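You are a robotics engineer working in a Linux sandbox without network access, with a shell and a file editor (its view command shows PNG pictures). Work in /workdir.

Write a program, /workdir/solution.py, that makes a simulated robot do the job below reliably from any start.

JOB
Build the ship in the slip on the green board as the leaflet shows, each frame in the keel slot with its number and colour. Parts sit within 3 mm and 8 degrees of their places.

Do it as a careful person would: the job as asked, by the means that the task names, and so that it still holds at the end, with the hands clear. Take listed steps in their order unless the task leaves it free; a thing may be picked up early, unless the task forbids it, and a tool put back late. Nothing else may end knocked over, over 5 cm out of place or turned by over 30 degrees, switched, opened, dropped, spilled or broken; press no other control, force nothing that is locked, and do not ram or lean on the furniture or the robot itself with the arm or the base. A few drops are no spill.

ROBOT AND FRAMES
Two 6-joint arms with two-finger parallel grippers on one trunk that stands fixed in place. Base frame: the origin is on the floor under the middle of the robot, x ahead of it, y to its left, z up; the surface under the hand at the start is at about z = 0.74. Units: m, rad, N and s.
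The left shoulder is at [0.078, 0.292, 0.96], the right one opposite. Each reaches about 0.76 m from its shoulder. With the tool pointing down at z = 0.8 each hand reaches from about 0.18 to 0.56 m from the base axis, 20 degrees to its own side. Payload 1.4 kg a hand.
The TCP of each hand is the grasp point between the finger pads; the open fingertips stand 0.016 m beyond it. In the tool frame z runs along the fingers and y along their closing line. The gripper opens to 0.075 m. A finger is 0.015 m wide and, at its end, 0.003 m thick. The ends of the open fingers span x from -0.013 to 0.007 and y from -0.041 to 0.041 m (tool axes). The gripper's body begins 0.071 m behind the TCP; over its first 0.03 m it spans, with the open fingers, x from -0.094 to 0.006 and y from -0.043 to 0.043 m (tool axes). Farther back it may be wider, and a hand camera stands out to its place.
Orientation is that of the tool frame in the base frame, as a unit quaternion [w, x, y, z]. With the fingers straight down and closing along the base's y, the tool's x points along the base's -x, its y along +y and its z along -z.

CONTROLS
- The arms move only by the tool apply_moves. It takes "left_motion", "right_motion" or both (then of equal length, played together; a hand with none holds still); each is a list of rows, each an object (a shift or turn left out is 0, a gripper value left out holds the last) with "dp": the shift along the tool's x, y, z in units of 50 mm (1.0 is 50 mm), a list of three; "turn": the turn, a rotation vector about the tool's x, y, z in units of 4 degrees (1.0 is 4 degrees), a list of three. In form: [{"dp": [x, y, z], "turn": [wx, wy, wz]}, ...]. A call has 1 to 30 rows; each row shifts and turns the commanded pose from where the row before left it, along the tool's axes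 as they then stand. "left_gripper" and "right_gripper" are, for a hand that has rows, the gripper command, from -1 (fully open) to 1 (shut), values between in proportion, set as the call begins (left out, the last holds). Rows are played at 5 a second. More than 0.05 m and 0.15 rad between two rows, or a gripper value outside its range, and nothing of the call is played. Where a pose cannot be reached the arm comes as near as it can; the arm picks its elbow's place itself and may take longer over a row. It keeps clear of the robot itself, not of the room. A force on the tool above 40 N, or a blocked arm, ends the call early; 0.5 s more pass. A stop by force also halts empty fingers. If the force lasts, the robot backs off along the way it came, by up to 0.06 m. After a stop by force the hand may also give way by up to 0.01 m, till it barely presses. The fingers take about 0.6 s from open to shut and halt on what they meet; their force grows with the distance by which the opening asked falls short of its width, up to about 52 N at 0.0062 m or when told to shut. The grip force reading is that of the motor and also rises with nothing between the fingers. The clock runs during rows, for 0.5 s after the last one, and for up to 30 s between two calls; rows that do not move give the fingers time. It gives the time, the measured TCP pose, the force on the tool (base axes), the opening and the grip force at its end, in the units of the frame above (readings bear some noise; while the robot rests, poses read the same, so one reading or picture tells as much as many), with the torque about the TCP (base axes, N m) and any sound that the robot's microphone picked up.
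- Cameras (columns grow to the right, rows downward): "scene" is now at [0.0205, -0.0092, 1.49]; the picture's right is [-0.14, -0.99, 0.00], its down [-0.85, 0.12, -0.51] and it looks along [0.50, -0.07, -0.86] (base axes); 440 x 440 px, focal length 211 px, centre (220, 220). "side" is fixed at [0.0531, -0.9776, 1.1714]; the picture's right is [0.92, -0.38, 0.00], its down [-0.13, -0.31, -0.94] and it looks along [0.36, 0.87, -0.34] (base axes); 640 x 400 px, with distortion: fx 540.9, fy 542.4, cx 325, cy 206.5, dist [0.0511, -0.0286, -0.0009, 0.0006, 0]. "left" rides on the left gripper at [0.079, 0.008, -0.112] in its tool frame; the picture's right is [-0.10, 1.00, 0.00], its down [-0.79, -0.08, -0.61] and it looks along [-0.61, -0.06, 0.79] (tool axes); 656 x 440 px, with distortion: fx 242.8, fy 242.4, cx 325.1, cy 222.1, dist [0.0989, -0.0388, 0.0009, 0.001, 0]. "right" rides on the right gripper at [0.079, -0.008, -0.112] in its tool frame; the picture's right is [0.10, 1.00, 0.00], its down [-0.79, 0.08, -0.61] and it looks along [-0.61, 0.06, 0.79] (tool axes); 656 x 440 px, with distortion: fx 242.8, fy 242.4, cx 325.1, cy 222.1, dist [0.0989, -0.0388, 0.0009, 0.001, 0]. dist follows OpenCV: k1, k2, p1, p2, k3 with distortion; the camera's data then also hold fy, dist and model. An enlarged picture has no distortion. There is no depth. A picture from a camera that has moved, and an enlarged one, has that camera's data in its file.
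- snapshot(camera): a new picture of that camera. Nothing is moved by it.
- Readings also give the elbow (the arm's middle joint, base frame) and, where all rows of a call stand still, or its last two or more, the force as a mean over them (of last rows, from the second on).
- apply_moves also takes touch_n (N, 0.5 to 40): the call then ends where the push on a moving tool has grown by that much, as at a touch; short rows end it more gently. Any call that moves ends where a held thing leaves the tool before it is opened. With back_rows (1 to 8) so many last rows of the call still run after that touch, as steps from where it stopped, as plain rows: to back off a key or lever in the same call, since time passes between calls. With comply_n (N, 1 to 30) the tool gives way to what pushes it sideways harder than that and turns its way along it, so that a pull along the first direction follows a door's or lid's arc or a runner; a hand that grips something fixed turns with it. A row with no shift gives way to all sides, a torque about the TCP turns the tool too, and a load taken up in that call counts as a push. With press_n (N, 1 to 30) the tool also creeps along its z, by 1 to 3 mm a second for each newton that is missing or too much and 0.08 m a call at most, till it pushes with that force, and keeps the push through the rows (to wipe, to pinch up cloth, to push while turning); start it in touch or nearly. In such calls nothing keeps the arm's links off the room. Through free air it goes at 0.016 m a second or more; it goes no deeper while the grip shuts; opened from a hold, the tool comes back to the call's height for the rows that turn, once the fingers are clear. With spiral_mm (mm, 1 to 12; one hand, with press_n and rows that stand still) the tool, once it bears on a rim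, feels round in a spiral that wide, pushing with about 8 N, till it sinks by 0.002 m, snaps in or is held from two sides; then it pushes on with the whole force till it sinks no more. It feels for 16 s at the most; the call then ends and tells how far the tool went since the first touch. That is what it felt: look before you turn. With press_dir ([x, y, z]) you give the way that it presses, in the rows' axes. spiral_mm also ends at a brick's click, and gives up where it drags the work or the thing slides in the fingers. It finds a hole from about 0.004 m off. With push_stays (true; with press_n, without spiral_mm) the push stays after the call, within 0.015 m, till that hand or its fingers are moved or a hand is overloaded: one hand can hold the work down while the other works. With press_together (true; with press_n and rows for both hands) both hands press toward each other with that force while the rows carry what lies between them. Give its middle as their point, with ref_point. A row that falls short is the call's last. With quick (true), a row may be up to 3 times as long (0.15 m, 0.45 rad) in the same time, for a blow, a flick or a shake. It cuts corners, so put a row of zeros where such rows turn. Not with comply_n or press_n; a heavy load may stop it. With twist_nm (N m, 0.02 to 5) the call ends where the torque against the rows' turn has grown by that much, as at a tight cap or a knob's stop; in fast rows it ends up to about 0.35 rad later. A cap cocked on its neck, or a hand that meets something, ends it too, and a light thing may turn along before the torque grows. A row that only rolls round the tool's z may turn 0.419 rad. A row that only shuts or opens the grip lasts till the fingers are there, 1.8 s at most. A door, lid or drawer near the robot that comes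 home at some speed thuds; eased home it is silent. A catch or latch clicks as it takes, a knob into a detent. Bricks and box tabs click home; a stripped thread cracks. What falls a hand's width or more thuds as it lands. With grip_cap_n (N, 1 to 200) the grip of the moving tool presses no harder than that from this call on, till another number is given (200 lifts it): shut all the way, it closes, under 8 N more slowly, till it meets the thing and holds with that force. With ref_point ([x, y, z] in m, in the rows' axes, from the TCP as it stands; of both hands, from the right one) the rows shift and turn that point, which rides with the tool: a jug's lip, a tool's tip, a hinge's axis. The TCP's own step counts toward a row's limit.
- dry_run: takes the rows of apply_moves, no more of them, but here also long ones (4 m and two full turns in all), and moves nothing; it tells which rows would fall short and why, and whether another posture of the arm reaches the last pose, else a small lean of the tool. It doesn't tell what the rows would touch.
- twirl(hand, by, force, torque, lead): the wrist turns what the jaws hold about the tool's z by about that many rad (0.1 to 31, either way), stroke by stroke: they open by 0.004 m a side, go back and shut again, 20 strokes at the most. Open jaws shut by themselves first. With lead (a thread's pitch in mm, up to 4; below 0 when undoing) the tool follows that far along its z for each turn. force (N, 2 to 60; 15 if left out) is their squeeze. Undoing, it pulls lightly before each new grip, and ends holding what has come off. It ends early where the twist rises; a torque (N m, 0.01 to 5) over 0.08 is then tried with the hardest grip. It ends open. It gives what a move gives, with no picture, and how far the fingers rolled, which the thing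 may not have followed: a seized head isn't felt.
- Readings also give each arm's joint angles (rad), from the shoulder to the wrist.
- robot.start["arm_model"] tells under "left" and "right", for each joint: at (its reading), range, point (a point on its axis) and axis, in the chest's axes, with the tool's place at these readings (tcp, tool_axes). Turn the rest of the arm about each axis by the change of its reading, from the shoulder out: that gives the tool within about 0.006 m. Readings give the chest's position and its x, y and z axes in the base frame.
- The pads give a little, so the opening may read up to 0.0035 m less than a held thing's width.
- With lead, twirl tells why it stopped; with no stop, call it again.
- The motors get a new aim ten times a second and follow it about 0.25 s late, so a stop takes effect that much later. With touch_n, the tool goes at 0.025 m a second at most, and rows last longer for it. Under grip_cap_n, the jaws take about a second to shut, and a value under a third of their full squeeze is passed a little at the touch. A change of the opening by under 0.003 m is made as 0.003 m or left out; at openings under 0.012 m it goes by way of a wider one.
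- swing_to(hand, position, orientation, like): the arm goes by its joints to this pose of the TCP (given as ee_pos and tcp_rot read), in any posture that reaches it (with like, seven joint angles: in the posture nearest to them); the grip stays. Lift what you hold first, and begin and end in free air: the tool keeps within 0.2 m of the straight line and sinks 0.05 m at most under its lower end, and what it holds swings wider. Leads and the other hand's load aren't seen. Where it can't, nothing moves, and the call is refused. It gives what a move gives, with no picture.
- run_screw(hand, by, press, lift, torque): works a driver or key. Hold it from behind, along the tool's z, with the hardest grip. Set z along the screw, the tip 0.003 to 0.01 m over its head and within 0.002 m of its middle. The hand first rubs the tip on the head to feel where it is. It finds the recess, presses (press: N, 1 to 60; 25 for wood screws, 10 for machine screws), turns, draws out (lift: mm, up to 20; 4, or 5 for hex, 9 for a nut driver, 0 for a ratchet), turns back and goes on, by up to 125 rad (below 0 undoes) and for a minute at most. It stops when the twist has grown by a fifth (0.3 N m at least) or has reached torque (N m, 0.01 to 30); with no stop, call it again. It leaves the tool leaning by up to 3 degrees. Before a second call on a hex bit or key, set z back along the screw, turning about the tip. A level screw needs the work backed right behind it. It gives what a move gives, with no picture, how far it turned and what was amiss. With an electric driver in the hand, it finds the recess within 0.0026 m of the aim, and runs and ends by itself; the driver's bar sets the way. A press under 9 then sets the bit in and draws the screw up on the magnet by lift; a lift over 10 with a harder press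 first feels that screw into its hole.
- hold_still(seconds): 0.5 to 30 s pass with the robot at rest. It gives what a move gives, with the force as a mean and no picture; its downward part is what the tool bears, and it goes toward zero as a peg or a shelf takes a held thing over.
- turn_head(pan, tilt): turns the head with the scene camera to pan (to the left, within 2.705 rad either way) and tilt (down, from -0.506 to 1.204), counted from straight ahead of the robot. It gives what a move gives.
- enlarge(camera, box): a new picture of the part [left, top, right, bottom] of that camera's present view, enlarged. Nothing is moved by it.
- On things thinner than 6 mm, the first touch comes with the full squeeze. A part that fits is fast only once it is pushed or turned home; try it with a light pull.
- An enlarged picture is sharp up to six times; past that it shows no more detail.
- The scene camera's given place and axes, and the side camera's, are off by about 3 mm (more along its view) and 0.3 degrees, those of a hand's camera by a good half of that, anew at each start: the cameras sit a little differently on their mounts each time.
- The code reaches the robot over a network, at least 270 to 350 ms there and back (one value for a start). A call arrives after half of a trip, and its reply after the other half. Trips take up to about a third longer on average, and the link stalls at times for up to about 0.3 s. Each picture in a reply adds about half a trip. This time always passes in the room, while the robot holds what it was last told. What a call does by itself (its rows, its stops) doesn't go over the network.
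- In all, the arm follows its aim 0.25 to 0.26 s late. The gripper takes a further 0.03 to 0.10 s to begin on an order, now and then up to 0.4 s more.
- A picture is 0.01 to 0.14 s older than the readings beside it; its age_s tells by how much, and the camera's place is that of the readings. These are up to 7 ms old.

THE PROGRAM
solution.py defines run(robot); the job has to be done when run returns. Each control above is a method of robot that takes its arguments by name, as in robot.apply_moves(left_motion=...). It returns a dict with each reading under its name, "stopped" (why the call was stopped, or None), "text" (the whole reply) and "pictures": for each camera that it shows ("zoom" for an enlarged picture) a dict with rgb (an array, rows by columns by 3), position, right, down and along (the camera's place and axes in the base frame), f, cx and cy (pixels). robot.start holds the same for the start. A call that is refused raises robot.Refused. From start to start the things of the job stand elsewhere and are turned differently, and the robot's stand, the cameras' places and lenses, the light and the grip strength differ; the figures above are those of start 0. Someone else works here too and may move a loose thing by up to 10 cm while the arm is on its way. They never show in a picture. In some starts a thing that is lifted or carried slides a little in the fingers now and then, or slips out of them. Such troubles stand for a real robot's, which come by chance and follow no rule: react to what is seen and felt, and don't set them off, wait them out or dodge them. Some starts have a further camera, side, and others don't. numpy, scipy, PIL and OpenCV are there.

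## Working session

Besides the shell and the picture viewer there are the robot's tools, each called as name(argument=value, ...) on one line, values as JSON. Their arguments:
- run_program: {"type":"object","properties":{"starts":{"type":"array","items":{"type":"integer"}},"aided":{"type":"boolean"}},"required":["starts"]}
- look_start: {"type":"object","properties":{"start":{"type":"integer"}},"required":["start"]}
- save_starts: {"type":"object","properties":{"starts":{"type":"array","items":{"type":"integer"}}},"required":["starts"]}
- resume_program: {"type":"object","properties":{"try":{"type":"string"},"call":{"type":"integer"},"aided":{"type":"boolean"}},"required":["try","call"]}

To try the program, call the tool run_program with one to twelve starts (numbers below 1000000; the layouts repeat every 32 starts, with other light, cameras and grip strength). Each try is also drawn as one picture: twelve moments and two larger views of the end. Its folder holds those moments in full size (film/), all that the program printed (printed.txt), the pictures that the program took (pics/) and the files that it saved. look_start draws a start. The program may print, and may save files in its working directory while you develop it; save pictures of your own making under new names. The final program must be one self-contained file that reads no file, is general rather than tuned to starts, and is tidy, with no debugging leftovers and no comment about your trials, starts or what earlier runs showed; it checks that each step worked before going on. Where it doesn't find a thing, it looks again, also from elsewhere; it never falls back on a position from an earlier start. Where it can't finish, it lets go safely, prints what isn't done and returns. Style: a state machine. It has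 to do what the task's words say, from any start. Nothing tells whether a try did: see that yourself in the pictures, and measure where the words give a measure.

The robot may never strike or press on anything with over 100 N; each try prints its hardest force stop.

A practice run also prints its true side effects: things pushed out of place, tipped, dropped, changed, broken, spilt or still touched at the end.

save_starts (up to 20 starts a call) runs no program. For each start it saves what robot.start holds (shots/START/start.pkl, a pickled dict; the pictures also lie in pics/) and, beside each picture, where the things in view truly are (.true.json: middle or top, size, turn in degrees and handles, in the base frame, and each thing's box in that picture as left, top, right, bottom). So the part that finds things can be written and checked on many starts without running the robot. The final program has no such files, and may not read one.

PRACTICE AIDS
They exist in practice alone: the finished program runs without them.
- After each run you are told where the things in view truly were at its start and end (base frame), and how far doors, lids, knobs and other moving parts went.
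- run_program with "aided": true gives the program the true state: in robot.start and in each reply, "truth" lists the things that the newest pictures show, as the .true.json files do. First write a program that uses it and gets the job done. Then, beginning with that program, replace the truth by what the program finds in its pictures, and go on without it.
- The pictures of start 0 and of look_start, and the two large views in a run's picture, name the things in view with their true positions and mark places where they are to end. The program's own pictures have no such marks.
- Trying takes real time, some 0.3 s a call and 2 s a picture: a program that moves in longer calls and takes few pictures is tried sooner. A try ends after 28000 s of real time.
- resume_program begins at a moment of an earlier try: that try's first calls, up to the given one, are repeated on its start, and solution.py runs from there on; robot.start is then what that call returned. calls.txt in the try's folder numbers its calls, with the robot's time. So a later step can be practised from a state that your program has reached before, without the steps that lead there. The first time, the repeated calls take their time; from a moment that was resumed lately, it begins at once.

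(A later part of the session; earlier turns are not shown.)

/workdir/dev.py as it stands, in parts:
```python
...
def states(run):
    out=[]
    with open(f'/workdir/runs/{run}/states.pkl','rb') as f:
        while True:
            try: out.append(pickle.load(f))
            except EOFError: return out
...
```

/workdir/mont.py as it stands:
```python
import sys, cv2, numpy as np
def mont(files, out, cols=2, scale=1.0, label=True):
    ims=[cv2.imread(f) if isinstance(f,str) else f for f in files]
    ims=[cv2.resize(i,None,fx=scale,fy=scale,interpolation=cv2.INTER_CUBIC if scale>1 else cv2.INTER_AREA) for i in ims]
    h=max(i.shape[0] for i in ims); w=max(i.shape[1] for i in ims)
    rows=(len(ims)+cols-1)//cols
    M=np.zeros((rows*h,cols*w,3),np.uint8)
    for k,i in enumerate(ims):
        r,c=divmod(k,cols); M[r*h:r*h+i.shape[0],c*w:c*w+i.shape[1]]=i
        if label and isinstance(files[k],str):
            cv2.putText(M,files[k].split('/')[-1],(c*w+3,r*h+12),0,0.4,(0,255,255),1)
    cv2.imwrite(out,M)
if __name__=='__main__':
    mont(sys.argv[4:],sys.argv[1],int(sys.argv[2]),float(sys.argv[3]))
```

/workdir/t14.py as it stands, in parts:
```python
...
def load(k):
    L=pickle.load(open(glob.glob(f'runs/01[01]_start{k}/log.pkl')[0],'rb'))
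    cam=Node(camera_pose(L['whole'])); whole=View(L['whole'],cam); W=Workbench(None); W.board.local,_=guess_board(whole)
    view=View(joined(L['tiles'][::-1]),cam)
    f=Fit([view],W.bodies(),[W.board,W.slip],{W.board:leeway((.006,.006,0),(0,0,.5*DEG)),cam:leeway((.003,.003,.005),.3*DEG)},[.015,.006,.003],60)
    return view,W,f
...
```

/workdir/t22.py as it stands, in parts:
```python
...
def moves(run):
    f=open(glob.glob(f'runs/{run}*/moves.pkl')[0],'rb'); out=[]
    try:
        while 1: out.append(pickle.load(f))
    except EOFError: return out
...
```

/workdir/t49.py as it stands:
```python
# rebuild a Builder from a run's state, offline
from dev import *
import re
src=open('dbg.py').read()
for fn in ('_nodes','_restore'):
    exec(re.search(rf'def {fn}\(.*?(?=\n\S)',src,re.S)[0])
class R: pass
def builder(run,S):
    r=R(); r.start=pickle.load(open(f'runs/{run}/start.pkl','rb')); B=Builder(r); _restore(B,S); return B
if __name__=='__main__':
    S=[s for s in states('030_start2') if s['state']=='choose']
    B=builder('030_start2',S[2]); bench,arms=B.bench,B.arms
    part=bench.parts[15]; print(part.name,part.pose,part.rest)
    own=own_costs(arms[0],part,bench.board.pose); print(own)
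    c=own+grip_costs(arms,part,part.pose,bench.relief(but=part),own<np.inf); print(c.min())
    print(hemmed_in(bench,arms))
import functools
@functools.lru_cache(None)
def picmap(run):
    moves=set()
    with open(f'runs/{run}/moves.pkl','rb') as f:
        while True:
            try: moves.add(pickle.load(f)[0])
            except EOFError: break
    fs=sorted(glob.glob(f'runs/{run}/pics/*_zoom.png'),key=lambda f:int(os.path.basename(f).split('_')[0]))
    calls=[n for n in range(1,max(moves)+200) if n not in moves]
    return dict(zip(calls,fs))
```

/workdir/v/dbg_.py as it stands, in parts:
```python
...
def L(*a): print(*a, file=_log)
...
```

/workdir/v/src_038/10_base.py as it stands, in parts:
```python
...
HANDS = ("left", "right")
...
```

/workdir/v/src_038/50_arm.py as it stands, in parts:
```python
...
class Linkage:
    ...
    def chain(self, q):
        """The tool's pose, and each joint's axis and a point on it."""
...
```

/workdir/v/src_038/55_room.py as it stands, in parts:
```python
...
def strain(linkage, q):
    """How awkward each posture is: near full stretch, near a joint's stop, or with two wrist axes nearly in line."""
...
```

```bash
cd /workdir && grep -n "cask" runs/038_start184/log.txt | grep -v "comb\|choose" | cut -c1-220 | head -50; for s in 130 72 78 82 67 69 73 74 76 79; do echo $s $(grep -c EXC runs/038_start$s/log.txt) $(grep -c " seek " runs/038_start$s/log.txt) $(grep SWAY runs/038_start$s/log.txt | tail -7 | awk '{printf "%s %s, ", $2, $NF}'); done
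```

```text
3:   missing ['aft deck 1.13', 'far cask 1.19', 'near cask 0.73', 'capstan 1.19']
28:   plan near cask left cost 65.0 spot [0.  5.  8.3] lean -60 to board/slip [-85.   25.    7.2]
29:[35 t=125 real=536 cpu=145] calibrate near cask
34:   plan near cask left cost 63.9 spot [0.  5.  8.3] lean -60 to board/slip [-70.  -20.    7.2]
35:[41 t=139 real=690 cpu=234] approach near cask
36:   f011 v2 tool[ 0.   0.  -0.3][ 0.  -0.2 -0. ] st 0.86/328 | near cask 0.75/188 [-0.1 -0.3 -0.6][ 0.2 -0.4  0. ]
37:[44 t=173 real=712 cpu=235] grasp near cask
38:   f012 v1 tool[-0.3 -0.   0.5][ 0.  -0.1  0. ] st 0.89/153 | near cask 0.78/172 [ 0.1 -0.1 -0.4][0.1 0.4 0. ]
39:   f013 v1 tool[0.7 0.1 0.2][-0.  0.  0.] st 0.96/72 | near cask 0.77/152 [0.2 0.3 0.7][-0.   0.1 -0. ]
40:   f014 v1 tool[0. 0. 0.][-0. -0.  0.] st 0.96/72 | near cask 0.76/153 [0.2 0.3 0.8][-0.1  0.1  0. ]
41:[50 t=189 real=728 cpu=236] carry near cask
42:   f015 v2 tool[-0.   0.1 -0.1][ 0.  -0.  -0.1] st 0.75/865 | cam 0.63/160 [ 0.  -0.2  0. ][ 0.  0. -0.] | near cask 0.78/159 [-0.  -0.1 -0. ][-0.2  0.1  0. ]
43:   f016 v1 tool[ 0.1  0.  -0. ][ 0. -0.  0.] st 0.73/379 | cam 0.62/154 [-0.  -0.2  0. ][ 0.  0. -0.] | near cask 0.79/154 [-0. -0.  0.][0. 0. 0.]
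44:[53 t=197 real=741 cpu=238] line_up near cask
45:   f017 v1 tool[-0.9 -1.4  0.6][-0.  -0.1  0.2] st 0.71/356 | cam 0.57/130 [-0. -0.  0.][0. 0. 0.] | near cask 0.79/151 [0.  0.1 0. ][ 0.4 -0.  -0. ]
47:   f018 v1 tool[-0.  -0.3  0.3][0.  0.1 0.1] st 0.71/345 | cam 0.55/122 [-0. -0.  0.][0. 0. 0.] | near cask 0.79/149 [ 0.   0.  -0.1][0.3 0.1 0. ]
49:[57 t=209 real=761 cpu=239] work_in near cask
50:   f019 v1 tool[-0.1 -0.1 -0.3][-0.1  0.  -0. ] st 0.78/326 | cam 0.76/108 [1.4 0.  0. ][ 0.  0. -0.] | near cask 0.82/152 [-0.   0.1  0.1][ 0.4  0.1 -0. ]
52:[59 t=212 real=766 cpu=239] release near cask
53:[62 t=218 real=772 cpu=239] check near cask
54:   f020 v1 tool[0.4 0.2 0.2][-0.1  0.  -0. ] st 0.75/373 | cam 0.68/133 [ 0.1 -0.   0. ][ 0.  0. -0.] | near cask 0.64/180 [ 0.9  0.1 -0.1][-0.3  0.6  0. ]
456:   plan far cask left cost 5.2 spot [ 0.   0.  16.5] lean 21 to aft deck [ 25. -53.   4.]
457:[483 t=1190 real=2588 cpu=423] approach far cask
458:   f209 v2 tool[-0.4  0.7  0.8][ 0.4  0.3 -0.2] st 0.71/840 | far cask 0.92/192 [-0.  -0.4  0. ][ 0.2 -0.1 -0. ]
459:[486 t=1196 real=2597 cpu=425] grasp far cask
460:   f210 v1 tool[-0.3 -2.   0.6][0.  0.1 0.1] st 0.81/186 | far cask 0.87/197 [0.1 0.1 0. ][ 0.1 -0.1  0. ]
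461:   f211 v1 tool[-0.4 -0.1  0.4][ 0.1 -0.1 -0. ] st 0.82/186 | far cask 0.84/154 [-0.1  0.1 -0.3][ 0.1 -0.1 -0. ]
462:   f212 v1 tool[-0.   0.   0.1][ 0. -0.  0.] st 0.81/186 | far cask 0.84/157 [-0.1  0.1 -0.2][ 0.2 -0.2 -0. ]
463:[492 t=1213 real=2615 cpu=427] carry far cask
464:   f213 v2 tool[-0.   0.1 -0.1][-0.  0. -0.] st 0.76/1823 | keel 0.52/28 [-0.1  0.2  0.2][-0.   0.5 -0. ] | aft deck 0.74/262 [ 0.  -0.4  0.1][ 0.1 -0.2 -0.4] | far cask 0.76/153 [0.  0.2 0.1][ 0.3 -0.3  0. ]
465:   f214 v1 tool[ 0.1 -0.4  0.4][-0.2 -0.1  0. ] st 0.81/864 | keel 0.55/28 [-0.   0.1  0. ][-0.   0.4  0. ] | aft deck 0.78/263 [ 0.1 -0.4  0.1][ 0.  -0.3 -0.4] | far cask 0.77/155 [0.  0.2 0.1][ 0.3 -0.4  0. ]
466:[495 t=1218 real=2627 cpu=431] line_up far cask
467:   f215 v1 tool[-0.6 -0.2 -0.7][-0.1 -0.1  0.1] st 0.82/835 | keel 0.51/27 [-0.   0.1 -0. ][-0.   0.3  0. ] | aft deck 0.78/251 [ 0.  -0.5  0.1][ 0.  -0.3 -0.3] | far cask 0.76/155 [ 0.1  0.  -0.1][ 0.1 -0.2 -0. ]
469:[497 t=1227 real=2639 cpu=432] work_in far cask
470:   f216 v1 tool[ 0.4  0.2 -0.3][-0.1 -0.  -0.1] st 0.81/782 | keel 0.54/26 [-0.   0.  -0.1][-0.  -0.1  0. ] | aft deck 0.77/225 [ 0.1 -0.2  0.1][ 0.  -0.2 -0.1] | far cask 0.72/130 [-0.1  0.   0. ][0. 0. 0.]
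472:[499 t=1231 real=2648 cpu=433] release far cask
473:[502 t=1238 real=2659 cpu=433] check far cask
474:   f217 v1 tool[-0.1 -0.7  0.4][-0.   0.1  0.1] st 0.79/879 | keel 0.55/28 [-0. -0.  0.][-0.   0.2  0. ] | aft deck 0.78/246 [ 0.1 -0.2  0. ][-0.  -0.5 -0. ] | far cask 0.76/166 [ 0.1 -0.  -0.1][ 0.2  0.4 -0. ]
476:   EXC Trouble('no grip brings the near cask to its place')
477:[503 t=1238 real=2662 cpu=435] recover near cask
479:   EXC Trouble('no grip brings the near cask to its place')
480:[505 t=1246 real=2671 cpu=436] recover near cask
482:   EXC Trouble('no grip brings the near cask to its place')
483:[507 t=1253 real=2677 cpu=438] recover near cask
485:   EXC Trouble('no grip brings the near cask to its place')
486:[509 t=1258 real=2682 cpu=439] recover near cask
488:   EXC Trouble('no grip brings the near cask to its place')
489:[511 t=1264 real=2687 cpu=440] recover near cask
491:   EXC Trouble('no grip brings the near cask to its place')
492:[513 t=1269 real=2691 cpu=441] recover near cask
130 0 0 fore 1.4, aft 1.0, capstan 0.6, near 0.5, far 0.4, grating 0.7, deckhouse 0.4,
72 0 0 fore 2.0, aft 2.3, capstan 1.3, near 1.2, far 1.0, grating 1.2, deckhouse 1.1,
78 0 0 fore 1.6, aft 0.5, capstan 0.7, near 0.4, far 0.3, grating 0.7, deckhouse 0.4,
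82 2 0 fore 0.7, aft 0.6, capstan 0.5, near inf, far 0.6, grating 0.7, deckhouse 0.3,
67 0 0 fore 0.8, aft 0.8, capstan 0.8, near 0.6, far 0.5, grating 0.8, deckhouse 0.4,
69 0 0 fore 1.0, aft 0.5, capstan 0.8, near 0.4, far 0.5, grating 1.0, deckhouse 0.8,
73 0 2 fore 1.8, aft 1.7, capstan 1.1, near inf, far 0.9, grating 0.9, deckhouse 1.0,
74 0 0 fore 0.9, aft 1.4, capstan 0.9, near 1.0, far 1.1, grating 0.9, deckhouse 1.1,
76 0 0 fore 1.6, aft 1.5, capstan 1.1, near inf, far 0.4, grating 0.6, deckhouse 0.4,
79 0 0 fore 1.1, aft 0.4, capstan 0.8, near inf, far 0.2, grating 0.6, deckhouse 0.7,
```

```bash
cd /workdir && sed -n "441,470p" runs/038_start75/log.txt | cut -c1-230; tail -8 runs/038_start75/log.txt | cut -c1-200; python3 mont.py v/m75.png 3 0.65 runs/038_start75/f190.jpg runs/038_start75/f19[235].jpg runs/038_start75/f20[4-9].jpg
```

```text
   f205 v2 tool[ 1.6  0.8 -0. ][ 0.  -0.1  0.1] st 0.75/619 | keel 0.24/28 [-0.1 -0.3 -0.1][0.  2.3 0. ] | aft deck 0.71/349 [-0.1 -0.2 -1.1][-1.4  0.   0.1] head 0.53/230
      gate -2 f205 [-0.2  0.   0.8][-0.5  0.   2.8] r[ 0.9 -0.6  0.1] aim [-0.4  0.1 -0.2  0.4] d [-1.5 -1.4 -3.5] F [3.7 1.4 0.4] w 13.7
   f206 v2 tool[ 0.1  0.3 -0.3][ 0.1  0.1 -0.1] st 0.76/610 | keel 0.34/28 [ 0.  -0.3 -0.1][0.  1.9 0. ] | aft deck 0.73/356 [-0.1 -0.2 -1.2][-1.5 -0.   0.1] head 0.52/230
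      gate -2 f206 [-0.1  0.2  0.2][-0.3  0.2  1.7] r[ 0.7 -0.2  0.1] aim [-0.4  0.1 -0.2  0.4] d [-2.4 -1.1 -2.5] F [2.  1.1 1.7] w 13.7
[482 t=1116 real=2245 cpu=241] release aft deck
[485 t=1125 real=2256 cpu=241] check aft deck
   f207 v1 tool[-0.1 -0.3  0.9][ 0.2  0.2 -0.3] st 0.09/810 | keel 0.15/29 [ 0.1 -0.3 -0. ][ 0.  2. -0.] | aft deck 0.11/432 [ 0.2 -0.7  1.3][-1.7 -0.3  0.3]
   f208 v2 tool[-1.  -0.9 -5.9][-0.5  0.4 -0.1] st 0.11/1766 | cam 0.03/5 [-0.4  0.1  0. ][0.  0.  0.1] | keel 0.02/28 [-0.1  0.1  0. ][ 0.  -1.3  0. ] | aft deck 0.11/404 [-0.3  1.6  1.7][0.2 1.1 0.2]
   EXC Trouble('the right camera does not make out the board')
[487 t=1125 real=2263 cpu=244] recover aft deck
   STOP stopped in row 14 (right hand): the force on the tool passed its limit at 40 N (the readings are from after the stop); the commanded pose is now the measured one
   EXC Trouble('the right arm was stopped: stopped in row 14 (right hand): the force on the tool passed its limit at 40 N (the readings are from after the stop); the commanded pose is now the measured one')
[489 t=1134 real=2269 cpu=244] recover aft deck
   STOP stopped in row 12 (right hand): the force on the tool passed its limit at 40 N (the readings are from after the stop); the commanded pose is now the measured one
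   EXC Trouble('the right arm was stopped: stopped in row 12 (right hand): the force on the tool passed its limit at 40 N (the readings are from after the stop); the commanded pose is now the measured one')
[491 t=1139 real=2283 cpu=244] recover aft deck
   STOP stopped in row 12 (right hand): the force on the tool passed its limit at 40 N (the readings are from after the stop); the commanded pose is now the measured one
   EXC Trouble('the right arm was stopped: stopped in row 12 (right hand): the force on the tool passed its limit at 40 N (the readings are from after the stop); the commanded pose is now the measured one')
[493 t=1144 real=2295 cpu=244] recover aft deck
   STOP stopped in row 9 (right hand): the force on the tool passed its limit at 40 N (the readings are from after the stop); the commanded pose is now the measured one
   EXC Trouble('the right arm was stopped: stopped in row 9 (right hand): the force on the tool passed its limit at 40 N (the readings are from after the stop); the commanded pose is now the measured one')
[495 t=1148 real=2303 cpu=244] recover aft deck
   STOP stopped in row 10 (right hand): the force on the tool passed its limit at 40 N (the readings are from after the stop); the commanded pose is now the measured one
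   EXC Trouble('the right arm was stopped: stopped in row 10 (right hand): the force on the tool passed its limit at 40 N (the readings are from after the stop); the commanded pose is now the measured one')
[497 t=1153 real=2310 cpu=244] recover aft deck
   STOP stopped in row 14 (right hand): the force on the tool passed its limit at 40 N (the readings are from after the stop); the commanded pose is now the measured one
   EXC Trouble('the right arm was stopped: stopped in row 14 (right hand): the force on the tool passed its limit at 40 N (the readings are from after the stop); the commanded pose is now the measured one')
[499 t=1158 real=2315 cpu=244] recover aft deck
   STOP stopped in row 16 (right hand): the force on the tool passed its limit at 40 N (the readings are from after the stop); the commanded pose is now the measured one
   EXC Trouble('the right arm was stopped: stopped in row 16 (right hand): the force on the tool passed its limit at 40 N (the readings are from after the stop); the commanded pose is now the measured one')
   STOP stopped in row 10 (right hand): the force on the tool passed its limit at 40 N (the readings are from after the stop); the commanded pose is now the measured one
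   EXC Trouble('the right arm was stopped: stopped in row 10 (right hand): the force on the tool passed its limit at 40 N (the readings are from after the stop); the commanded pose is now the measured
[519 t=1209 real=2373 cpu=244] recover aft deck
   STOP stopped in row 15 (right hand): the force on the tool passed its limit at 40 N (the readings are from after the stop); the commanded pose is now the measured one
   EXC Trouble('the right arm was stopped: stopped in row 15 (right hand): the force on the tool passed its limit at 40 N (the readings are from after the stop); the commanded pose is now the measured
[521 t=1214 real=2380 cpu=244] recover aft deck
[523 t=1220 real=2384 cpu=245] choose aft deck
[523 t=1220 real=2384 cpu=245] finish aft deck
```

View /workdir/v/m75.png

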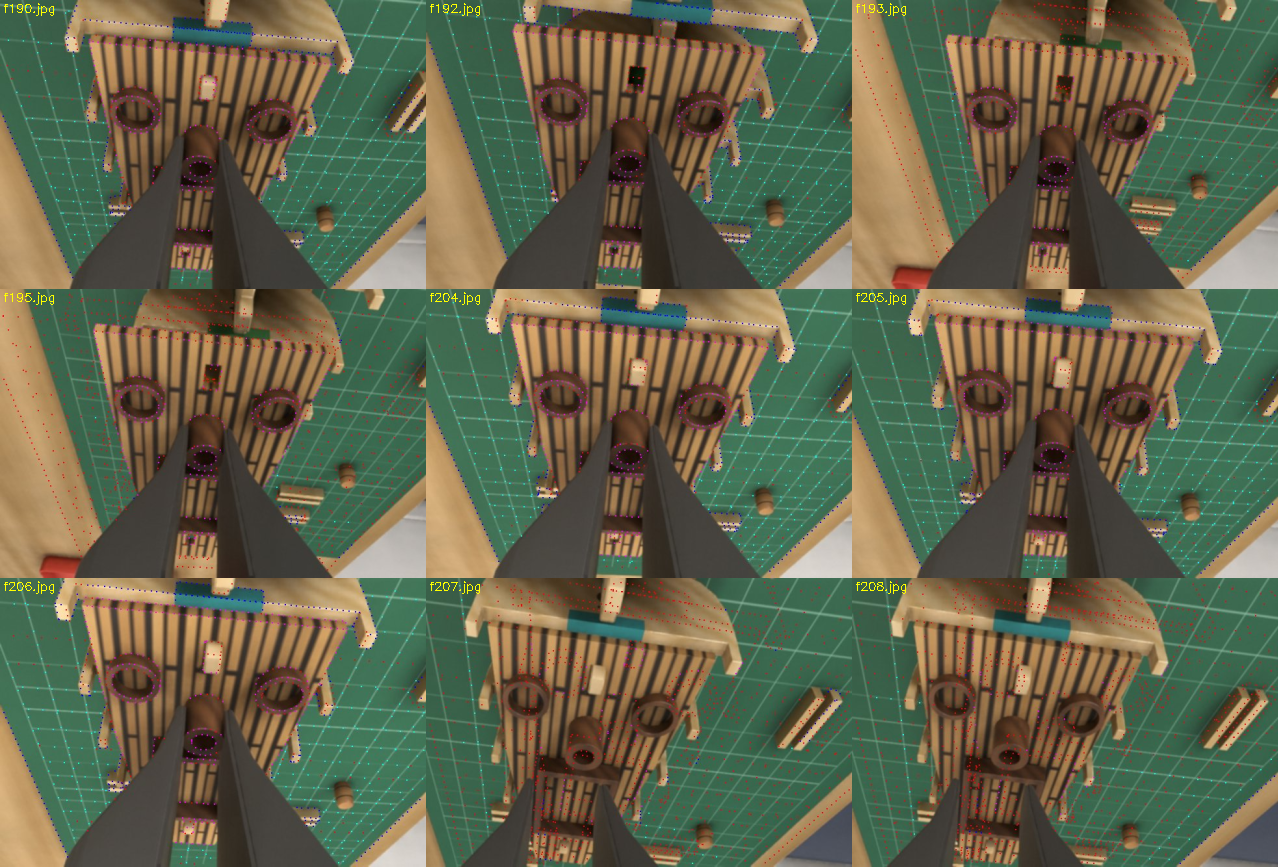

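View /workdir/runs/038_start75/film.png

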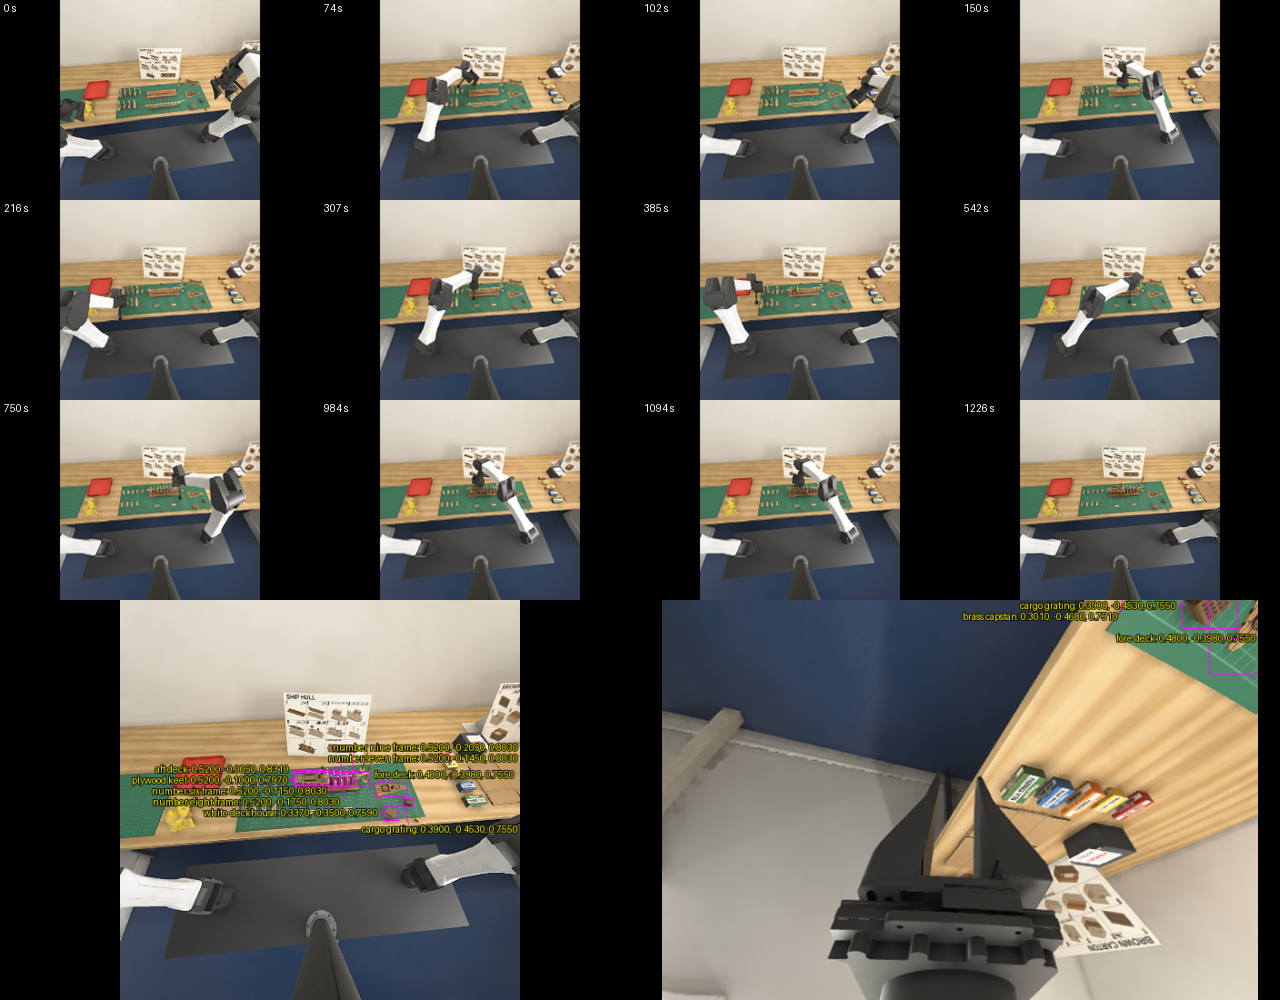

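```bash
cd /workdir && grep -n "moves.pkl" -B6 -A3 dbg.py | cut -c1-220; cat > v/t73.py <<'EOF'
import sys; sys.path.insert(0,'.')
from t49 import *
np.set_printoptions(precision=3,suppress=True,linewidth=200)
run,a,b=sys.argv[1],int(sys.argv[2]),int(sys.argv[3])
with open(f'runs/{run}/moves.pkl','rb') as f:
    while True:
        try: m=pickle.load(f)
        except EOFError: break
        if m[0]==a: print([type(x) for x in m]); print(m)
EOF
python3 v/t73.py 038_start75 486 490 | cut -c1-600;  python3 v/t73.py 038_start75 485 490 | cut -c1-600
```

```text
5-LIMIT = int(os.environ.get('X', 0)) or __LIMIT__
6-RESUME = __RESUME__
7-DROPS = __DROPS__
8-REAL_LIMIT = __REAL__
9-_states = open('states.pkl', 'wb')
10-_log = open('log.txt', 'w', buffering=1)
11:_looks = open('looks.pkl', 'wb'); _n = [0]; _moves = open('moves.pkl', 'wb')
12-np.set_printoptions(precision=1, suppress=True, linewidth=250)
13-def L(*a): print(*a, file=_log)
14-def _overlay(view, fit):
[<class 'int'>, <class 'str'>, <class 'dict'>, <class 'dict'>]
(485, 'apply_moves', {'right_motion': [{'dp': [-0.008, -0.012, -0.013999999999999999], 'turn': [0.0125, -0.030000000000000002, -0.025]}, {'dp': [-0.008, -0.01, -0.016], 'turn': [0.0125, -0.0275, -0.025]}, {'dp': [-0.008, -0.012, -0.013999999999999999], 'turn': [0.0125, -0.030000000000000002, -0.0275]}, {'dp': [-0.004, -0.006, -0.006], 'turn': [0.005, -0.015000000000000001, -0.0125]}, {'dp': [-0.048, -0.004, -0.13], 'turn': [0.0, 0.0, 0.0]}, {'dp': [-0.048, -0.004, -0.128], 'turn': [0.0, 0.0, 0.0]}, {'dp': [-0.048, -0.002, -0.128], 'turn': [-0.0, 0.0025, 0.0]}, {'dp': [-0.048, -0.004, -0.13], '
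```

```bash
cd /workdir && cat > v/t73.py <<'EOF'
import sys; sys.path.insert(0,'.')
from t49 import *
np.set_printoptions(precision=3,suppress=True,linewidth=200)
run,h,a,b=sys.argv[1],sys.argv[2],int(sys.argv[3]),int(sys.argv[4])
with open(f'runs/{run}/moves.pkl','rb') as f:
    while True:
        try: m=pickle.load(f)
        except EOFError: break
        if a<=m[0]<=b and h+'_motion' in m[2]:
            r=m[3]; rows=m[2][h+'_motion']
            print(m[0],len(rows),np.sum([x['dp'] for x in rows],0)*50,np.array(r[h+'_ee_pos']),np.array(r[h+'_joint angles']),np.array(r[h+'_force']),np.array(r[h+'_elbow']), r['text'][:0])
EOF
python3 v/t73.py 038_start75 right 407 523; python3 - <<'EOF'
import sys; sys.path.insert(0,'/workdir')
import os; os.chdir('/workdir')
from t49 import *
np.set_printoptions(precision=3,suppress=True,linewidth=200)
run='038_start75'
for s in states(run):
    if s['calls'] in (412,444,458,485,487):
        B=builder(run,s); a=B.arm; L=a.linkage
        j=L.chain(a.q[None])[2]
        print(s['calls'],s['state'],a.q,norm(j[0,3]-j[0,1]),strain(L,a.q[None]),'err',np.degrees(L.error[:6]),L.error[6:9],L.error[15:],'lag',np.degrees(a.lag))
EOF
```

```text
408 30 [   6.6  109.5 -113.8] [ 0.431 -0.091  0.924] [0.48  0.592 0.    1.265 1.075 1.492 0.035] [-1.7 -0.9 -0.2] [ 0.208 -0.223  1.179] 
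409 17 [-32.3 -24.3  60.2] [ 0.514 -0.037  0.878] [ 0.508  0.932  0.     0.867  1.077  1.304 -0.977] [3.1 2.2 0.5] [ 0.263 -0.187  1.117] 
413 17 [ 4.3 -3.1 10.6] [ 0.517 -0.038  0.866] [ 0.501  0.981  0.     0.824  1.094  1.295 -0.981] [ 1.2  0.5 -0.1] [ 0.27  -0.185  1.107] 
416 18 [-1.2 -0.6 -0.4] [ 0.517 -0.039  0.864] [ 0.499  0.983  0.     0.829  1.093  1.295 -0.986] [-2.8 -1.6  0.8] [ 0.27  -0.185  1.107] 
419 20 [-0.3 -1.8 -0.6] [ 0.52  -0.038  0.864] [ 0.496  1.021  0.     0.752  1.14   1.283 -0.988] [2.2 0.7 0. ] [ 0.276 -0.184  1.098] 
422 19 [-1.9  0.6 -1.3] [ 0.517 -0.037  0.864] [ 0.499  0.99   0.     0.817  1.093  1.283 -0.986] [1.  0.4 0.5] [ 0.271 -0.185  1.105] 
425 7 [3.5 1.4 6.6] [ 0.517 -0.037  0.857] [ 0.497  0.976  0.     0.873  1.045  1.278 -0.986] [2.  0.8 0.6] [ 0.27  -0.186  1.108] 
428 10 [0.5 0.3 4.8] [ 0.52  -0.035  0.859] [ 0.511  1.012  0.     0.789  1.098  1.316 -0.977] [ 2.4  1.  -0.6] [ 0.273 -0.181  1.1  ] 
431 5 [-0.4 -0.4  1.2] [ 0.521 -0.033  0.86 ] [ 0.511  1.066  0.     0.684  1.171  1.311 -0.977] [-1.6  0.   0.8] [ 0.279 -0.177  1.088] 
434 21 [-2.6 -2.1 -0.4] [ 0.523 -0.032  0.861] [ 0.513  1.073  0.     0.663  1.176  1.314 -0.979] [6.2 3.2 0.2] [ 0.28  -0.176  1.086] 
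437 3 [-0.8 -0.4 -0.4] [ 0.526 -0.03   0.863] [ 0.511  1.11   0.     0.586  1.215  1.311 -0.979] [-6.  -2.3 -1. ] [ 0.284 -0.174  1.077] 
440 22 [-5.  -4.4 -3.3] [ 0.527 -0.029  0.864] [ 0.515  1.059  0.     0.681  1.145  1.325 -0.979] [-8.9 -5.1 -1.8] [ 0.278 -0.177  1.089] 
444 8 [ -7.3  -3.4 -22. ] [ 0.528 -0.031  0.885] [ 0.511  1.072  0.     0.574  1.237  1.319 -0.981] [-6.9 -3.  -2.2] [ 0.28  -0.177  1.086] 
445 4 [ 9.9 11.6  0.6] [ 0.513 -0.039  0.868] [ 0.501  0.976  0.     0.82   1.117  1.29  -0.983] [8.  3.4 1. ] [ 0.269 -0.185  1.108] 
450 24 [ 3.9 -0.4  8.5] [ 0.515 -0.038  0.867] [ 0.497  0.976  0.     0.827  1.098  1.274 -0.984] [ 1.4  1.  -0.4] [ 0.27  -0.186  1.108] 
453 19 [ 0.2 -1.8  0.9] [ 0.517 -0.038  0.867] [ 0.494  0.969  0.     0.845  1.079  1.272 -0.984] [7.5 3.6 0.4] [ 0.269 -0.187  1.11 ] 
456 18 [-0.7 -0.1 -1. ] [ 0.519 -0.037  0.872] [ 0.496  0.969  0.     0.826  1.089  1.276 -0.984] [0.9 0.4 0.1] [ 0.269 -0.187  1.11 ] 
459 9 [ 4.1  1.2 10. ] [ 0.519 -0.037  0.865] [ 0.494  0.955  0.     0.881  1.038  1.276 -0.984] [2.4 1.1 2.3] [ 0.267 -0.188  1.113] 
462 3 [1.2 1.2 0.5] [ 0.518 -0.038  0.864] [ 0.492  0.958  0.     0.878  1.047  1.267 -0.99 ] [-6.6 -2.5 -1.3] [ 0.268 -0.189  1.112] 
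465 25 [-0.2 -0.5  0.7] [ 0.518 -0.037  0.864] [ 0.492  0.953  0.     0.887  1.038  1.267 -0.988] [2.1 1.2 1.6] [ 0.267 -0.189  1.113] 
468 27 [-0.2 -3.9  0.1] [ 0.521 -0.038  0.864] [ 0.483  1.004  0.     0.794  1.101  1.25  -0.993] [0.3 0.9 2.2] [ 0.275 -0.187  1.102] 
471 26 [-1.1 -1.2 -0.1] [ 0.521 -0.037  0.858] [ 0.483  1.018  0.     0.787  1.1    1.243 -0.991] [ 7.   3.9 -0.2] [ 0.277 -0.186  1.099] 
474 10 [-0.6  0.5  3. ] [ 0.521 -0.034  0.857] [ 0.499  1.045  0.     0.737  1.131  1.278 -0.99 ] [ 1.4  1.3 -0.7] [ 0.278 -0.181  1.093] 
477 5 [0.  0.8 4.9] [ 0.522 -0.032  0.855] [ 0.506  1.073  0.     0.689  1.157  1.293 -0.984] [3.7 1.4 0.4] [ 0.28  -0.178  1.086] 
480 2 [-0.6  0.9  0.2] [ 0.522 -0.032  0.854] [ 0.506  1.075  0.     0.689  1.157  1.295 -0.984] [2.  1.1 1.7] [ 0.28  -0.178  1.086] 
483 4 [-2.1 -2.5 -2.3] [ 0.523 -0.034  0.857] [ 0.503  1.073  0.     0.681  1.164  1.292 -0.984] [-8.  -3.7 -0.4] [ 0.281 -0.179  1.086] 
484 4 [0. 0. 0.] [ 0.524 -0.032  0.857] [ 0.504  1.077  0.     0.675  1.161  1.288 -0.988] [1.2 0.5 1.3] [ 0.281 -0.178  1.085] 
485 9 [-12.2  -2.8 -31.5] [ 0.539 -0.023  0.894] [ 0.503  1.091  0.     0.515  1.225  1.285 -0.997] [-7.9 -3.2 -2.8] [ 0.283 -0.178  1.082] 
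488 4 [0. 0. 0.] [ 0.535 -0.026  0.885] [ 0.503  1.091  0.     0.543  1.223  1.283 -0.997] [-13.2  -6.5  -5.2] [ 0.283 -0.178  1.082] 
489 16 [-16.6 -11.3 -26.9] [ 0.54  -0.023  0.866] [ 0.501  1.133  0.     0.541  1.187  1.279 -1.   ] [7.1 3.1 0.2] [ 0.287 -0.175  1.072] 
490 4 [0. 0. 0.] [ 0.535 -0.027  0.855] [ 0.499  1.154  0.     0.536  1.208  1.279 -1.   ] [7.5 3.4 1.2] [ 0.289 -0.175  1.067] 
491 13 [ -5.4   3.8 -26.5] [ 0.534 -0.025  0.859] [ 0.501  1.136  0.     0.555  1.197  1.271 -0.998] [-5.5 -3.9 -3.8] [ 0.288 -0.175  1.071] 
492 4 [0. 0. 0.] [ 0.538 -0.023  0.867] [ 0.497  1.141  0.     0.518  1.208  1.265 -1.   ] [4.6 3.7 0.4] [ 0.288 -0.176  1.07 ] 
493 15 [-18.   -6.2 -40.7] [ 0.535 -0.025  0.872] [ 0.496  1.115  0.     0.55   1.208  1.253 -1.004] [-3.6 -1.9  0.7] [ 0.286 -0.178  1.076] 
494 4 [0. 0. 0.] [ 0.537 -0.024  0.872] [ 0.496  1.129  0.     0.524  1.215  1.253 -1.004] [7.1 4.  2.4] [ 0.288 -0.177  1.073] 
495 11 [-14.9  -3.7 -33.3] [ 0.538 -0.022  0.879] [ 0.494  1.112  0.     0.529  1.208  1.246 -1.004] [-9.9 -5.2 -3.1] [ 0.286 -0.178  1.077] 
496 4 [0. 0. 0.] [ 0.536 -0.023  0.873] [ 0.494  1.124  0.     0.527  1.216  1.246 -1.004] [-3.  -1.4 -1.1] [ 0.287 -0.177  1.074] 
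497 10 [-10.6   1.2 -28.6] [ 0.54  -0.02   0.887] [ 0.496  1.091  0.     0.545  1.189  1.244 -1.002] [ 4.7  2.6 -0.2] [ 0.284 -0.179  1.082] 
498 4 [0. 0. 0.] [ 0.543 -0.02   0.893] [ 0.492  1.084  0.     0.536  1.19   1.246 -1.002] [3.9 2.3 1.3] [ 0.283 -0.18   1.083] 
499 14 [-16.8  -5.8 -39. ] [ 0.548 -0.02   0.906] [ 0.489  1.056  0.     0.548  1.169  1.241 -1.005] [7.8 4.3 2.7] [ 0.281 -0.183  1.09 ] 
500 4 [0. 0. 0.] [ 0.544 -0.022  0.887] [ 0.489  1.093  0.     0.541  1.185  1.243 -1.005] [1.7 1.7 0. ] [ 0.285 -0.181  1.081] 
501 18 [ -4.6   3.4 -18.1] [ 0.544 -0.021  0.885] [ 0.487  1.108  0.     0.52   1.194  1.232 -1.011] [ 0.  -0.3  0.8] [ 0.287 -0.18   1.078] 
502 4 [0. 0. 0.] [ 0.539 -0.023  0.873] [ 0.487  1.134  0.     0.51   1.216  1.232 -1.011] [ 4.8  1.4 -1.2] [ 0.289 -0.179  1.072] 
503 14 [ -7.3   4.2 -24.8] [ 0.547 -0.02   0.885] [ 0.482  1.093  0.     0.555  1.159  1.218 -1.014] [2.4 2.  0.4] [ 0.285 -0.182  1.082] 
504 4 [0. 0. 0.] [ 0.541 -0.023  0.874] [ 0.482  1.117  0.     0.545  1.189  1.218 -1.014] [8.5 4.3 0.6] [ 0.288 -0.181  1.076] 
505 14 [ -7.4   4.5 -25.1] [ 0.547 -0.019  0.891] [ 0.483  1.098  0.     0.525  1.178  1.215 -1.018] [-7.1 -2.9 -2.1] [ 0.286 -0.182  1.08 ] 
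506 4 [0. 0. 0.] [ 0.544 -0.021  0.878] [ 0.482  1.129  0.     0.506  1.201  1.215 -1.018] [7.4 2.5 0.5] [ 0.289 -0.18   1.073] 
507 14 [ -6.9   3.2 -22.9] [ 0.544 -0.022  0.885] [ 0.48   1.096  0.     0.55   1.178  1.21  -1.021] [ 0.2  0.5 -0.5] [ 0.286 -0.182  1.081] 
508 4 [0. 0. 0.] [ 0.541 -0.024  0.873] [ 0.478  1.127  0.     0.525  1.203  1.21  -1.021] [8.  3.7 0.9] [ 0.289 -0.181  1.073] 
509 13 [ -8.3   3.1 -24.2] [ 0.536 -0.027  0.871] [ 0.475  1.119  0.     0.548  1.211  1.199 -1.021] [-8.  -3.5 -3.6] [ 0.289 -0.182  1.075] 
510 4 [0. 0. 0.] [ 0.543 -0.023  0.887] [ 0.475  1.101  0.     0.531  1.196  1.199 -1.021] [4.3 2.1 0.6] [ 0.287 -0.183  1.079] 
511 20 [-26.9  -9.7 -44.5] [ 0.544 -0.023  0.906] [ 0.473  1.052  0.     0.553  1.19   1.197 -1.025] [6.  2.5 1.1] [ 0.282 -0.186  1.091] 
512 4 [0. 0. 0.] [ 0.541 -0.025  0.9  ] [ 0.473  1.063  0.     0.553  1.201  1.197 -1.025] [7.  2.9 1.3] [ 0.283 -0.186  1.088] 
513 10 [-11.5   0.9 -28.3] [ 0.549 -0.02   0.898] [ 0.475  1.087  0.     0.52   1.182  1.194 -1.025] [-3.3 -2.5 -2.5] [ 0.286 -0.184  1.083] 
514 4 [0. 0. 0.] [ 0.547 -0.022  0.895] [ 0.471  1.093  0.     0.517  1.196  1.194 -1.025] [7.1 3.3 0.9] [ 0.287 -0.184  1.081] 
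515 9 [-12.8   0.  -31.7] [ 0.548 -0.022  0.887] [ 0.471  1.107  0.     0.524  1.182  1.19  -1.03 ] [-5.1 -2.6 -1.6] [ 0.288 -0.184  1.078] 
516 4 [0. 0. 0.] [ 0.543 -0.025  0.872] [ 0.469  1.138  0.     0.513  1.204  1.189 -1.03 ] [8.  3.1 1. ] [ 0.292 -0.182  1.071] 
517 16 [ -6.4   4.6 -21.6] [ 0.542 -0.025  0.878] [ 0.464  1.117  0.     0.531  1.203  1.171 -1.033] [-1.9 -0.3  1.2] [ 0.29  -0.185  1.076] 
518 4 [0. 0. 0.] [ 0.539 -0.027  0.872] [ 0.464  1.14   0.     0.508  1.229  1.171 -1.033] [6.9 3.2 1.5] [ 0.292 -0.184  1.07 ] 
519 10 [-11.3   3.  -28.2] [ 0.555 -0.02   0.895] [ 0.461  1.084  0.     0.548  1.141  1.169 -1.035] [7.5 3.1 0.4] [ 0.287 -0.187  1.084] 
520 4 [0. 0. 0.] [ 0.546 -0.025  0.881] [ 0.461  1.105  0.     0.548  1.175  1.169 -1.035] [ 2.1  0.3 -2.3] [ 0.289 -0.186  1.078] 
521 16 [ -6.5   7.9 -23.6] [ 0.537 -0.027  0.871] [ 0.461  1.126  0.     0.541  1.213  1.157 -1.037] [ 0.3 -0.2 -1.6] [ 0.291 -0.185  1.074] 
522 4 [0. 0. 0.] [ 0.541 -0.026  0.88 ] [ 0.461  1.089  0.     0.583  1.176  1.159 -1.035] [4.8 2.1 1.6] [ 0.287 -0.187  1.082] 
523 15 [-22.4  -5.3 -40.2] [ 0.541 -0.028  0.921] [ 0.457  1.038  0.     0.52   1.243  1.159 -1.042] [-2.4 -1.2 -1.5] [ 0.282 -0.191  1.094] 
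412 line_up [ 0.509  0.932  0.869  1.076  1.304 -0.976] 0.49096775305225515 [1.066] err [-0.702 -1.068  0.317  5.239 -0.421 -3.705] [ 0.021 -0.001 -0.006] [-0.034 -0.025  0.012] lag [-0.199  0.268 -0.015 -0.136 -0.213 -0.261]
444 carry [ 0.511  1.072  0.575  1.237  1.32  -0.983] 0.5090082086989716 [6.298] err [-0.702 -1.068  0.317  5.239 -0.421 -3.705] [ 0.021 -0.001 -0.006] [-0.034 -0.025  0.012] lag [-0.192 -0.137 -0.113 -0.127 -0.45  -0.223]
458 work_in [ 0.496  0.964  0.833  1.083  1.277 -0.983] 0.49373335661177775 [1.264] err [-0.721 -0.931  0.372  4.854 -0.485 -3.777] [ 0.021 -0.001 -0.005] [-0.027 -0.033  0.003] lag [-0.179 -0.315  0.201 -0.385 -0.379 -0.317]
485 check [ 0.503  1.092  0.513  1.225  1.285 -0.995] 0.5114239381731721 [10.357] err [-0.721 -0.931  0.372  4.854 -0.485 -3.777] [ 0.021 -0.001 -0.005] [-0.027 -0.033  0.003] lag [-0.179 -0.315  0.201 -0.385 -0.379 -0.317]
487 recover [ 0.503  1.092  0.513  1.225  1.285 -0.995] 0.5114239381731721 [10.357] err [-0.721 -0.931  0.372  4.854 -0.485 -3.777] [ 0.021 -0.001 -0.005] [-0.027 -0.033  0.003] lag [-0.179 -0.315  0.201 -0.385 -0.379 -0.317]
```

```bash
cd /workdir && cat > v/t74.py <<'EOF'
import sys; sys.path.insert(0,'.')
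from t49 import *
np.set_printoptions(precision=1,suppress=True,linewidth=200)
rows=[]
for r in sorted(glob.glob('runs/03[4-8]_start*')):
    run=os.path.basename(r)
    if not os.path.exists(r+'/moves.pkl'): continue
    SS=states(run); cs=np.array([s['calls'] for s in SS])
    with open(r+'/moves.pkl','rb') as f:
        while True:
            try: m=pickle.load(f)
            except Exception: break
            s=SS[max(np.searchsorted(cs,m[0])-1,0)]
            for h in HANDS:
                if h+'_motion' in m[2] and s['state'] in('line_up','carry','approach','release'):
                    q=m[3][h+'_joint angles']; F=np.array(m[3][h+'_force']); u=np.array([np.cos(q[0]),np.sin(q[0]),0])
                    rows.append((run,h,q[3],F@u,s['part'],s['state'],m[0]))
pickle.dump(rows,open('v/stretch.pkl','wb'))
E=np.array([r[2] for r in rows]); F=np.array([r[3] for r in rows])
bins=[.4,.55,.65,.75,.85,.95,1.05,1.2,1.5,2,3]
for a,b in zip(bins,bins[1:]):
    k=(E>=a)&(E<b); print(a,b,k.sum(),np.percentile(abs(F[k]),[50,90,99]) if k.sum() else '')
for run in sorted({r[0] for r in rows}):
    for h in HANDS:
        R=[r for r in rows if r[0]==run and r[1]==h and r[2]<0.95]
        if len(R)>2: print(run,h,len(R),'min elbow %.2f'%min(r[2] for r in R),'rms F %.1f'%np.sqrt(np.mean([r[3]**2 for r in R])),{r[4] for r in R})
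EOF
python3 v/t74.py
```

```text
0.4 0.55 10 [4.  8.5 9.1]
0.55 0.65 21 [2.9 5.4 6.3]
0.65 0.75 47 [ 1.4  6.5 10.3]
0.75 0.85 163 [1.1 4.7 8.7]
0.85 0.95 274 [1.1 5.6 8.1]
0.95 1.05 518 [0.9 4.3 8.1]
1.05 1.2 987 [0.8 3.2 6.9]
1.2 1.5 1515 [0.6 2.5 5.4]
1.5 2 1186 [0.6 2.4 4.6]
2 3 973 [0.5 1.8 3.5]
035_start28 left 6 min elbow 0.59 rms F 2.0 {'frame 4'}
035_start28 right 10 min elbow 0.37 rms F 4.6 {'frame 8', 'deckhouse'}
035_start29 right 4 min elbow 0.89 rms F 1.1 {'keel', 'fore deck', 'aft mast'}
035_start30 left 5 min elbow 0.86 rms F 1.6 {'keel', 'aft deck'}
035_start30 right 26 min elbow 0.37 rms F 2.6 {'fore deck', 'fore mast', 'grating', 'far cask', 'aft mast', 'deckhouse'}
035_start31 left 5 min elbow 0.86 rms F 1.8 {'frame 5'}
035_start34 left 7 min elbow 0.73 rms F 0.8 {'frame 7', 'frame 6'}
035_start34 right 7 min elbow 0.61 rms F 4.8 {'near cask', 'keel', 'frame 8', 'frame 9'}
035_start42 left 3 min elbow 0.57 rms F 3.1 {'frame 9', 'deckhouse'}
035_start42 right 10 min elbow 0.70 rms F 2.3 {'aft mast', 'aft deck'}
035_start45 left 12 min elbow 0.59 rms F 1.5 {'frame 7', 'frame 8', 'frame 9'}
035_start48 left 3 min elbow 0.85 rms F 0.3 {'frame 7'}
035_start55 right 4 min elbow 0.81 rms F 2.9 {'aft mast', 'aft deck'}
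035_start56 left 8 min elbow 0.79 rms F 1.1 {'frame 7', 'frame 9'}
035_start57 right 11 min elbow 0.77 rms F 4.9 {'fore mast', 'aft mast', 'aft deck', 'deckhouse'}
036_start64 left 12 min elbow 0.71 rms F 1.8 {'frame 7', 'frame 8', 'frame 5'}
036_start64 right 10 min elbow 0.73 rms F 2.7 {'frame 9', 'aft deck', 'fore mast', 'aft mast', 'deckhouse'}
036_start65 left 9 min elbow 0.62 rms F 1.4 {'frame 8', 'frame 9'}
036_start65 right 18 min elbow 0.68 rms F 3.0 {'keel', 'fore deck', 'aft mast', 'aft deck'}
036_start66 left 15 min elbow 0.71 rms F 1.0 {'frame 7', 'frame 6', 'frame 4'}
036_start66 right 9 min elbow 0.71 rms F 5.3 {'frame 8', 'keel', 'fore deck', 'frame 9', 'aft deck', 'fore mast', 'aft mast', 'near cask'}
036_start68 left 9 min elbow 0.76 rms F 0.6 {'frame 3', 'frame 4', 'frame 5'}
036_start68 right 3 min elbow 0.84 rms F 3.8 {'frame 7', 'aft deck', 'far cask'}
036_start70 left 10 min elbow 0.73 rms F 1.2 {'frame 7', 'frame 8', 'frame 9'}
036_start70 right 3 min elbow 0.65 rms F 4.2 {'near cask', 'aft mast', 'aft deck'}
036_start71 left 9 min elbow 0.70 rms F 1.7 {'frame 7', 'frame 8', 'frame 5'}
036_start77 left 11 min elbow 0.54 rms F 1.6 {'frame 8', 'frame 9'}
036_start77 right 5 min elbow 0.83 rms F 5.4 {'grating', 'aft mast', 'deckhouse'}
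036_start80 left 4 min elbow 0.74 rms F 0.3 {'frame 7'}
036_start80 right 4 min elbow 0.79 rms F 1.8 {'aft deck'}
036_start88 left 8 min elbow 0.79 rms F 2.3 {'frame 7', 'frame 8', 'frame 9'}
036_start88 right 5 min elbow 0.90 rms F 4.3 {'aft deck', 'deckhouse'}
036_start89 right 3 min elbow 0.78 rms F 0.8 {'aft deck'}
036_start92 left 14 min elbow 0.51 rms F 1.1 {'frame 4', 'far cask'}
036_start92 right 4 min elbow 0.65 rms F 1.9 {'frame 8', 'grating', 'aft deck', 'deckhouse'}
036_start95 left 5 min elbow 0.85 rms F 2.3 {'frame 5'}
037_start120 left 5 min elbow 0.78 rms F 1.1 {'frame 7', 'frame 9'}
037_start120 right 4 min elbow 0.89 rms F 4.6 {'deckhouse'}
037_start152 left 7 min elbow 0.81 rms F 2.1 {'frame 7', 'frame 9'}
037_start152 right 3 min elbow 0.91 rms F 2.1 {'deckhouse'}
037_start87 right 7 min elbow 0.60 rms F 4.7 {'keel', 'aft mast', 'aft deck', 'far cask'}
037_start98 left 11 min elbow 0.72 rms F 0.9 {'frame 7', 'frame 6', 'frame 4'}
037_start98 right 16 min elbow 0.36 rms F 4.2 {'frame 8', 'keel', 'fore deck', 'frame 9', 'fore mast', 'near cask'}
038_start130 left 14 min elbow 0.76 rms F 1.4 {'frame 7', 'frame 6', 'frame 4'}
038_start130 right 8 min elbow 0.74 rms F 4.0 {'frame 8', 'keel', 'fore deck', 'frame 9', 'fore mast', 'near cask'}
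038_start184 left 7 min elbow 0.81 rms F 2.1 {'frame 7', 'frame 9'}
038_start67 left 6 min elbow 0.68 rms F 1.8 {'frame 7', 'near cask'}
038_start67 right 7 min elbow 0.70 rms F 4.4 {'frame 8', 'frame 9', 'aft deck', 'fore mast', 'far cask'}
038_start69 left 8 min elbow 0.75 rms F 0.8 {'frame 4', 'frame 5'}
038_start73 left 8 min elbow 0.72 rms F 0.7 {'frame 4', 'frame 1'}
038_start73 right 3 min elbow 0.78 rms F 4.3 {'frame 7', 'frame 8', 'aft deck'}
038_start74 left 3 min elbow 0.76 rms F 1.1 {'far cask', 'deckhouse'}
038_start74 right 9 min elbow 0.72 rms F 3.0 {'fore deck', 'aft mast', 'aft deck'}
038_start75 left 6 min elbow 0.88 rms F 2.0 {'frame 7', 'frame 6', 'frame 5'}
038_start75 right 15 min elbow 0.52 rms F 4.8 {'frame 8', 'frame 9', 'aft deck'}
038_start78 left 14 min elbow 0.79 rms F 2.0 {'near cask', 'keel', 'frame 9', 'deckhouse'}
038_start78 right 11 min elbow 0.54 rms F 4.8 {'fore deck', 'aft mast', 'aft deck'}
038_start79 left 9 min elbow 0.78 rms F 1.6 {'frame 7', 'frame 8', 'frame 5'}
038_start79 right 7 min elbow 0.71 rms F 4.7 {'frame 9', 'aft mast', 'aft deck', 'far cask'}
038_start82 left 11 min elbow 0.65 rms F 2.2 {'frame 8', 'frame 9', 'aft mast', 'deckhouse'}
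038_start82 right 11 min elbow 0.52 rms F 5.6 {'keel', 'fore deck', 'fore mast', 'aft mast', 'near cask'}
```

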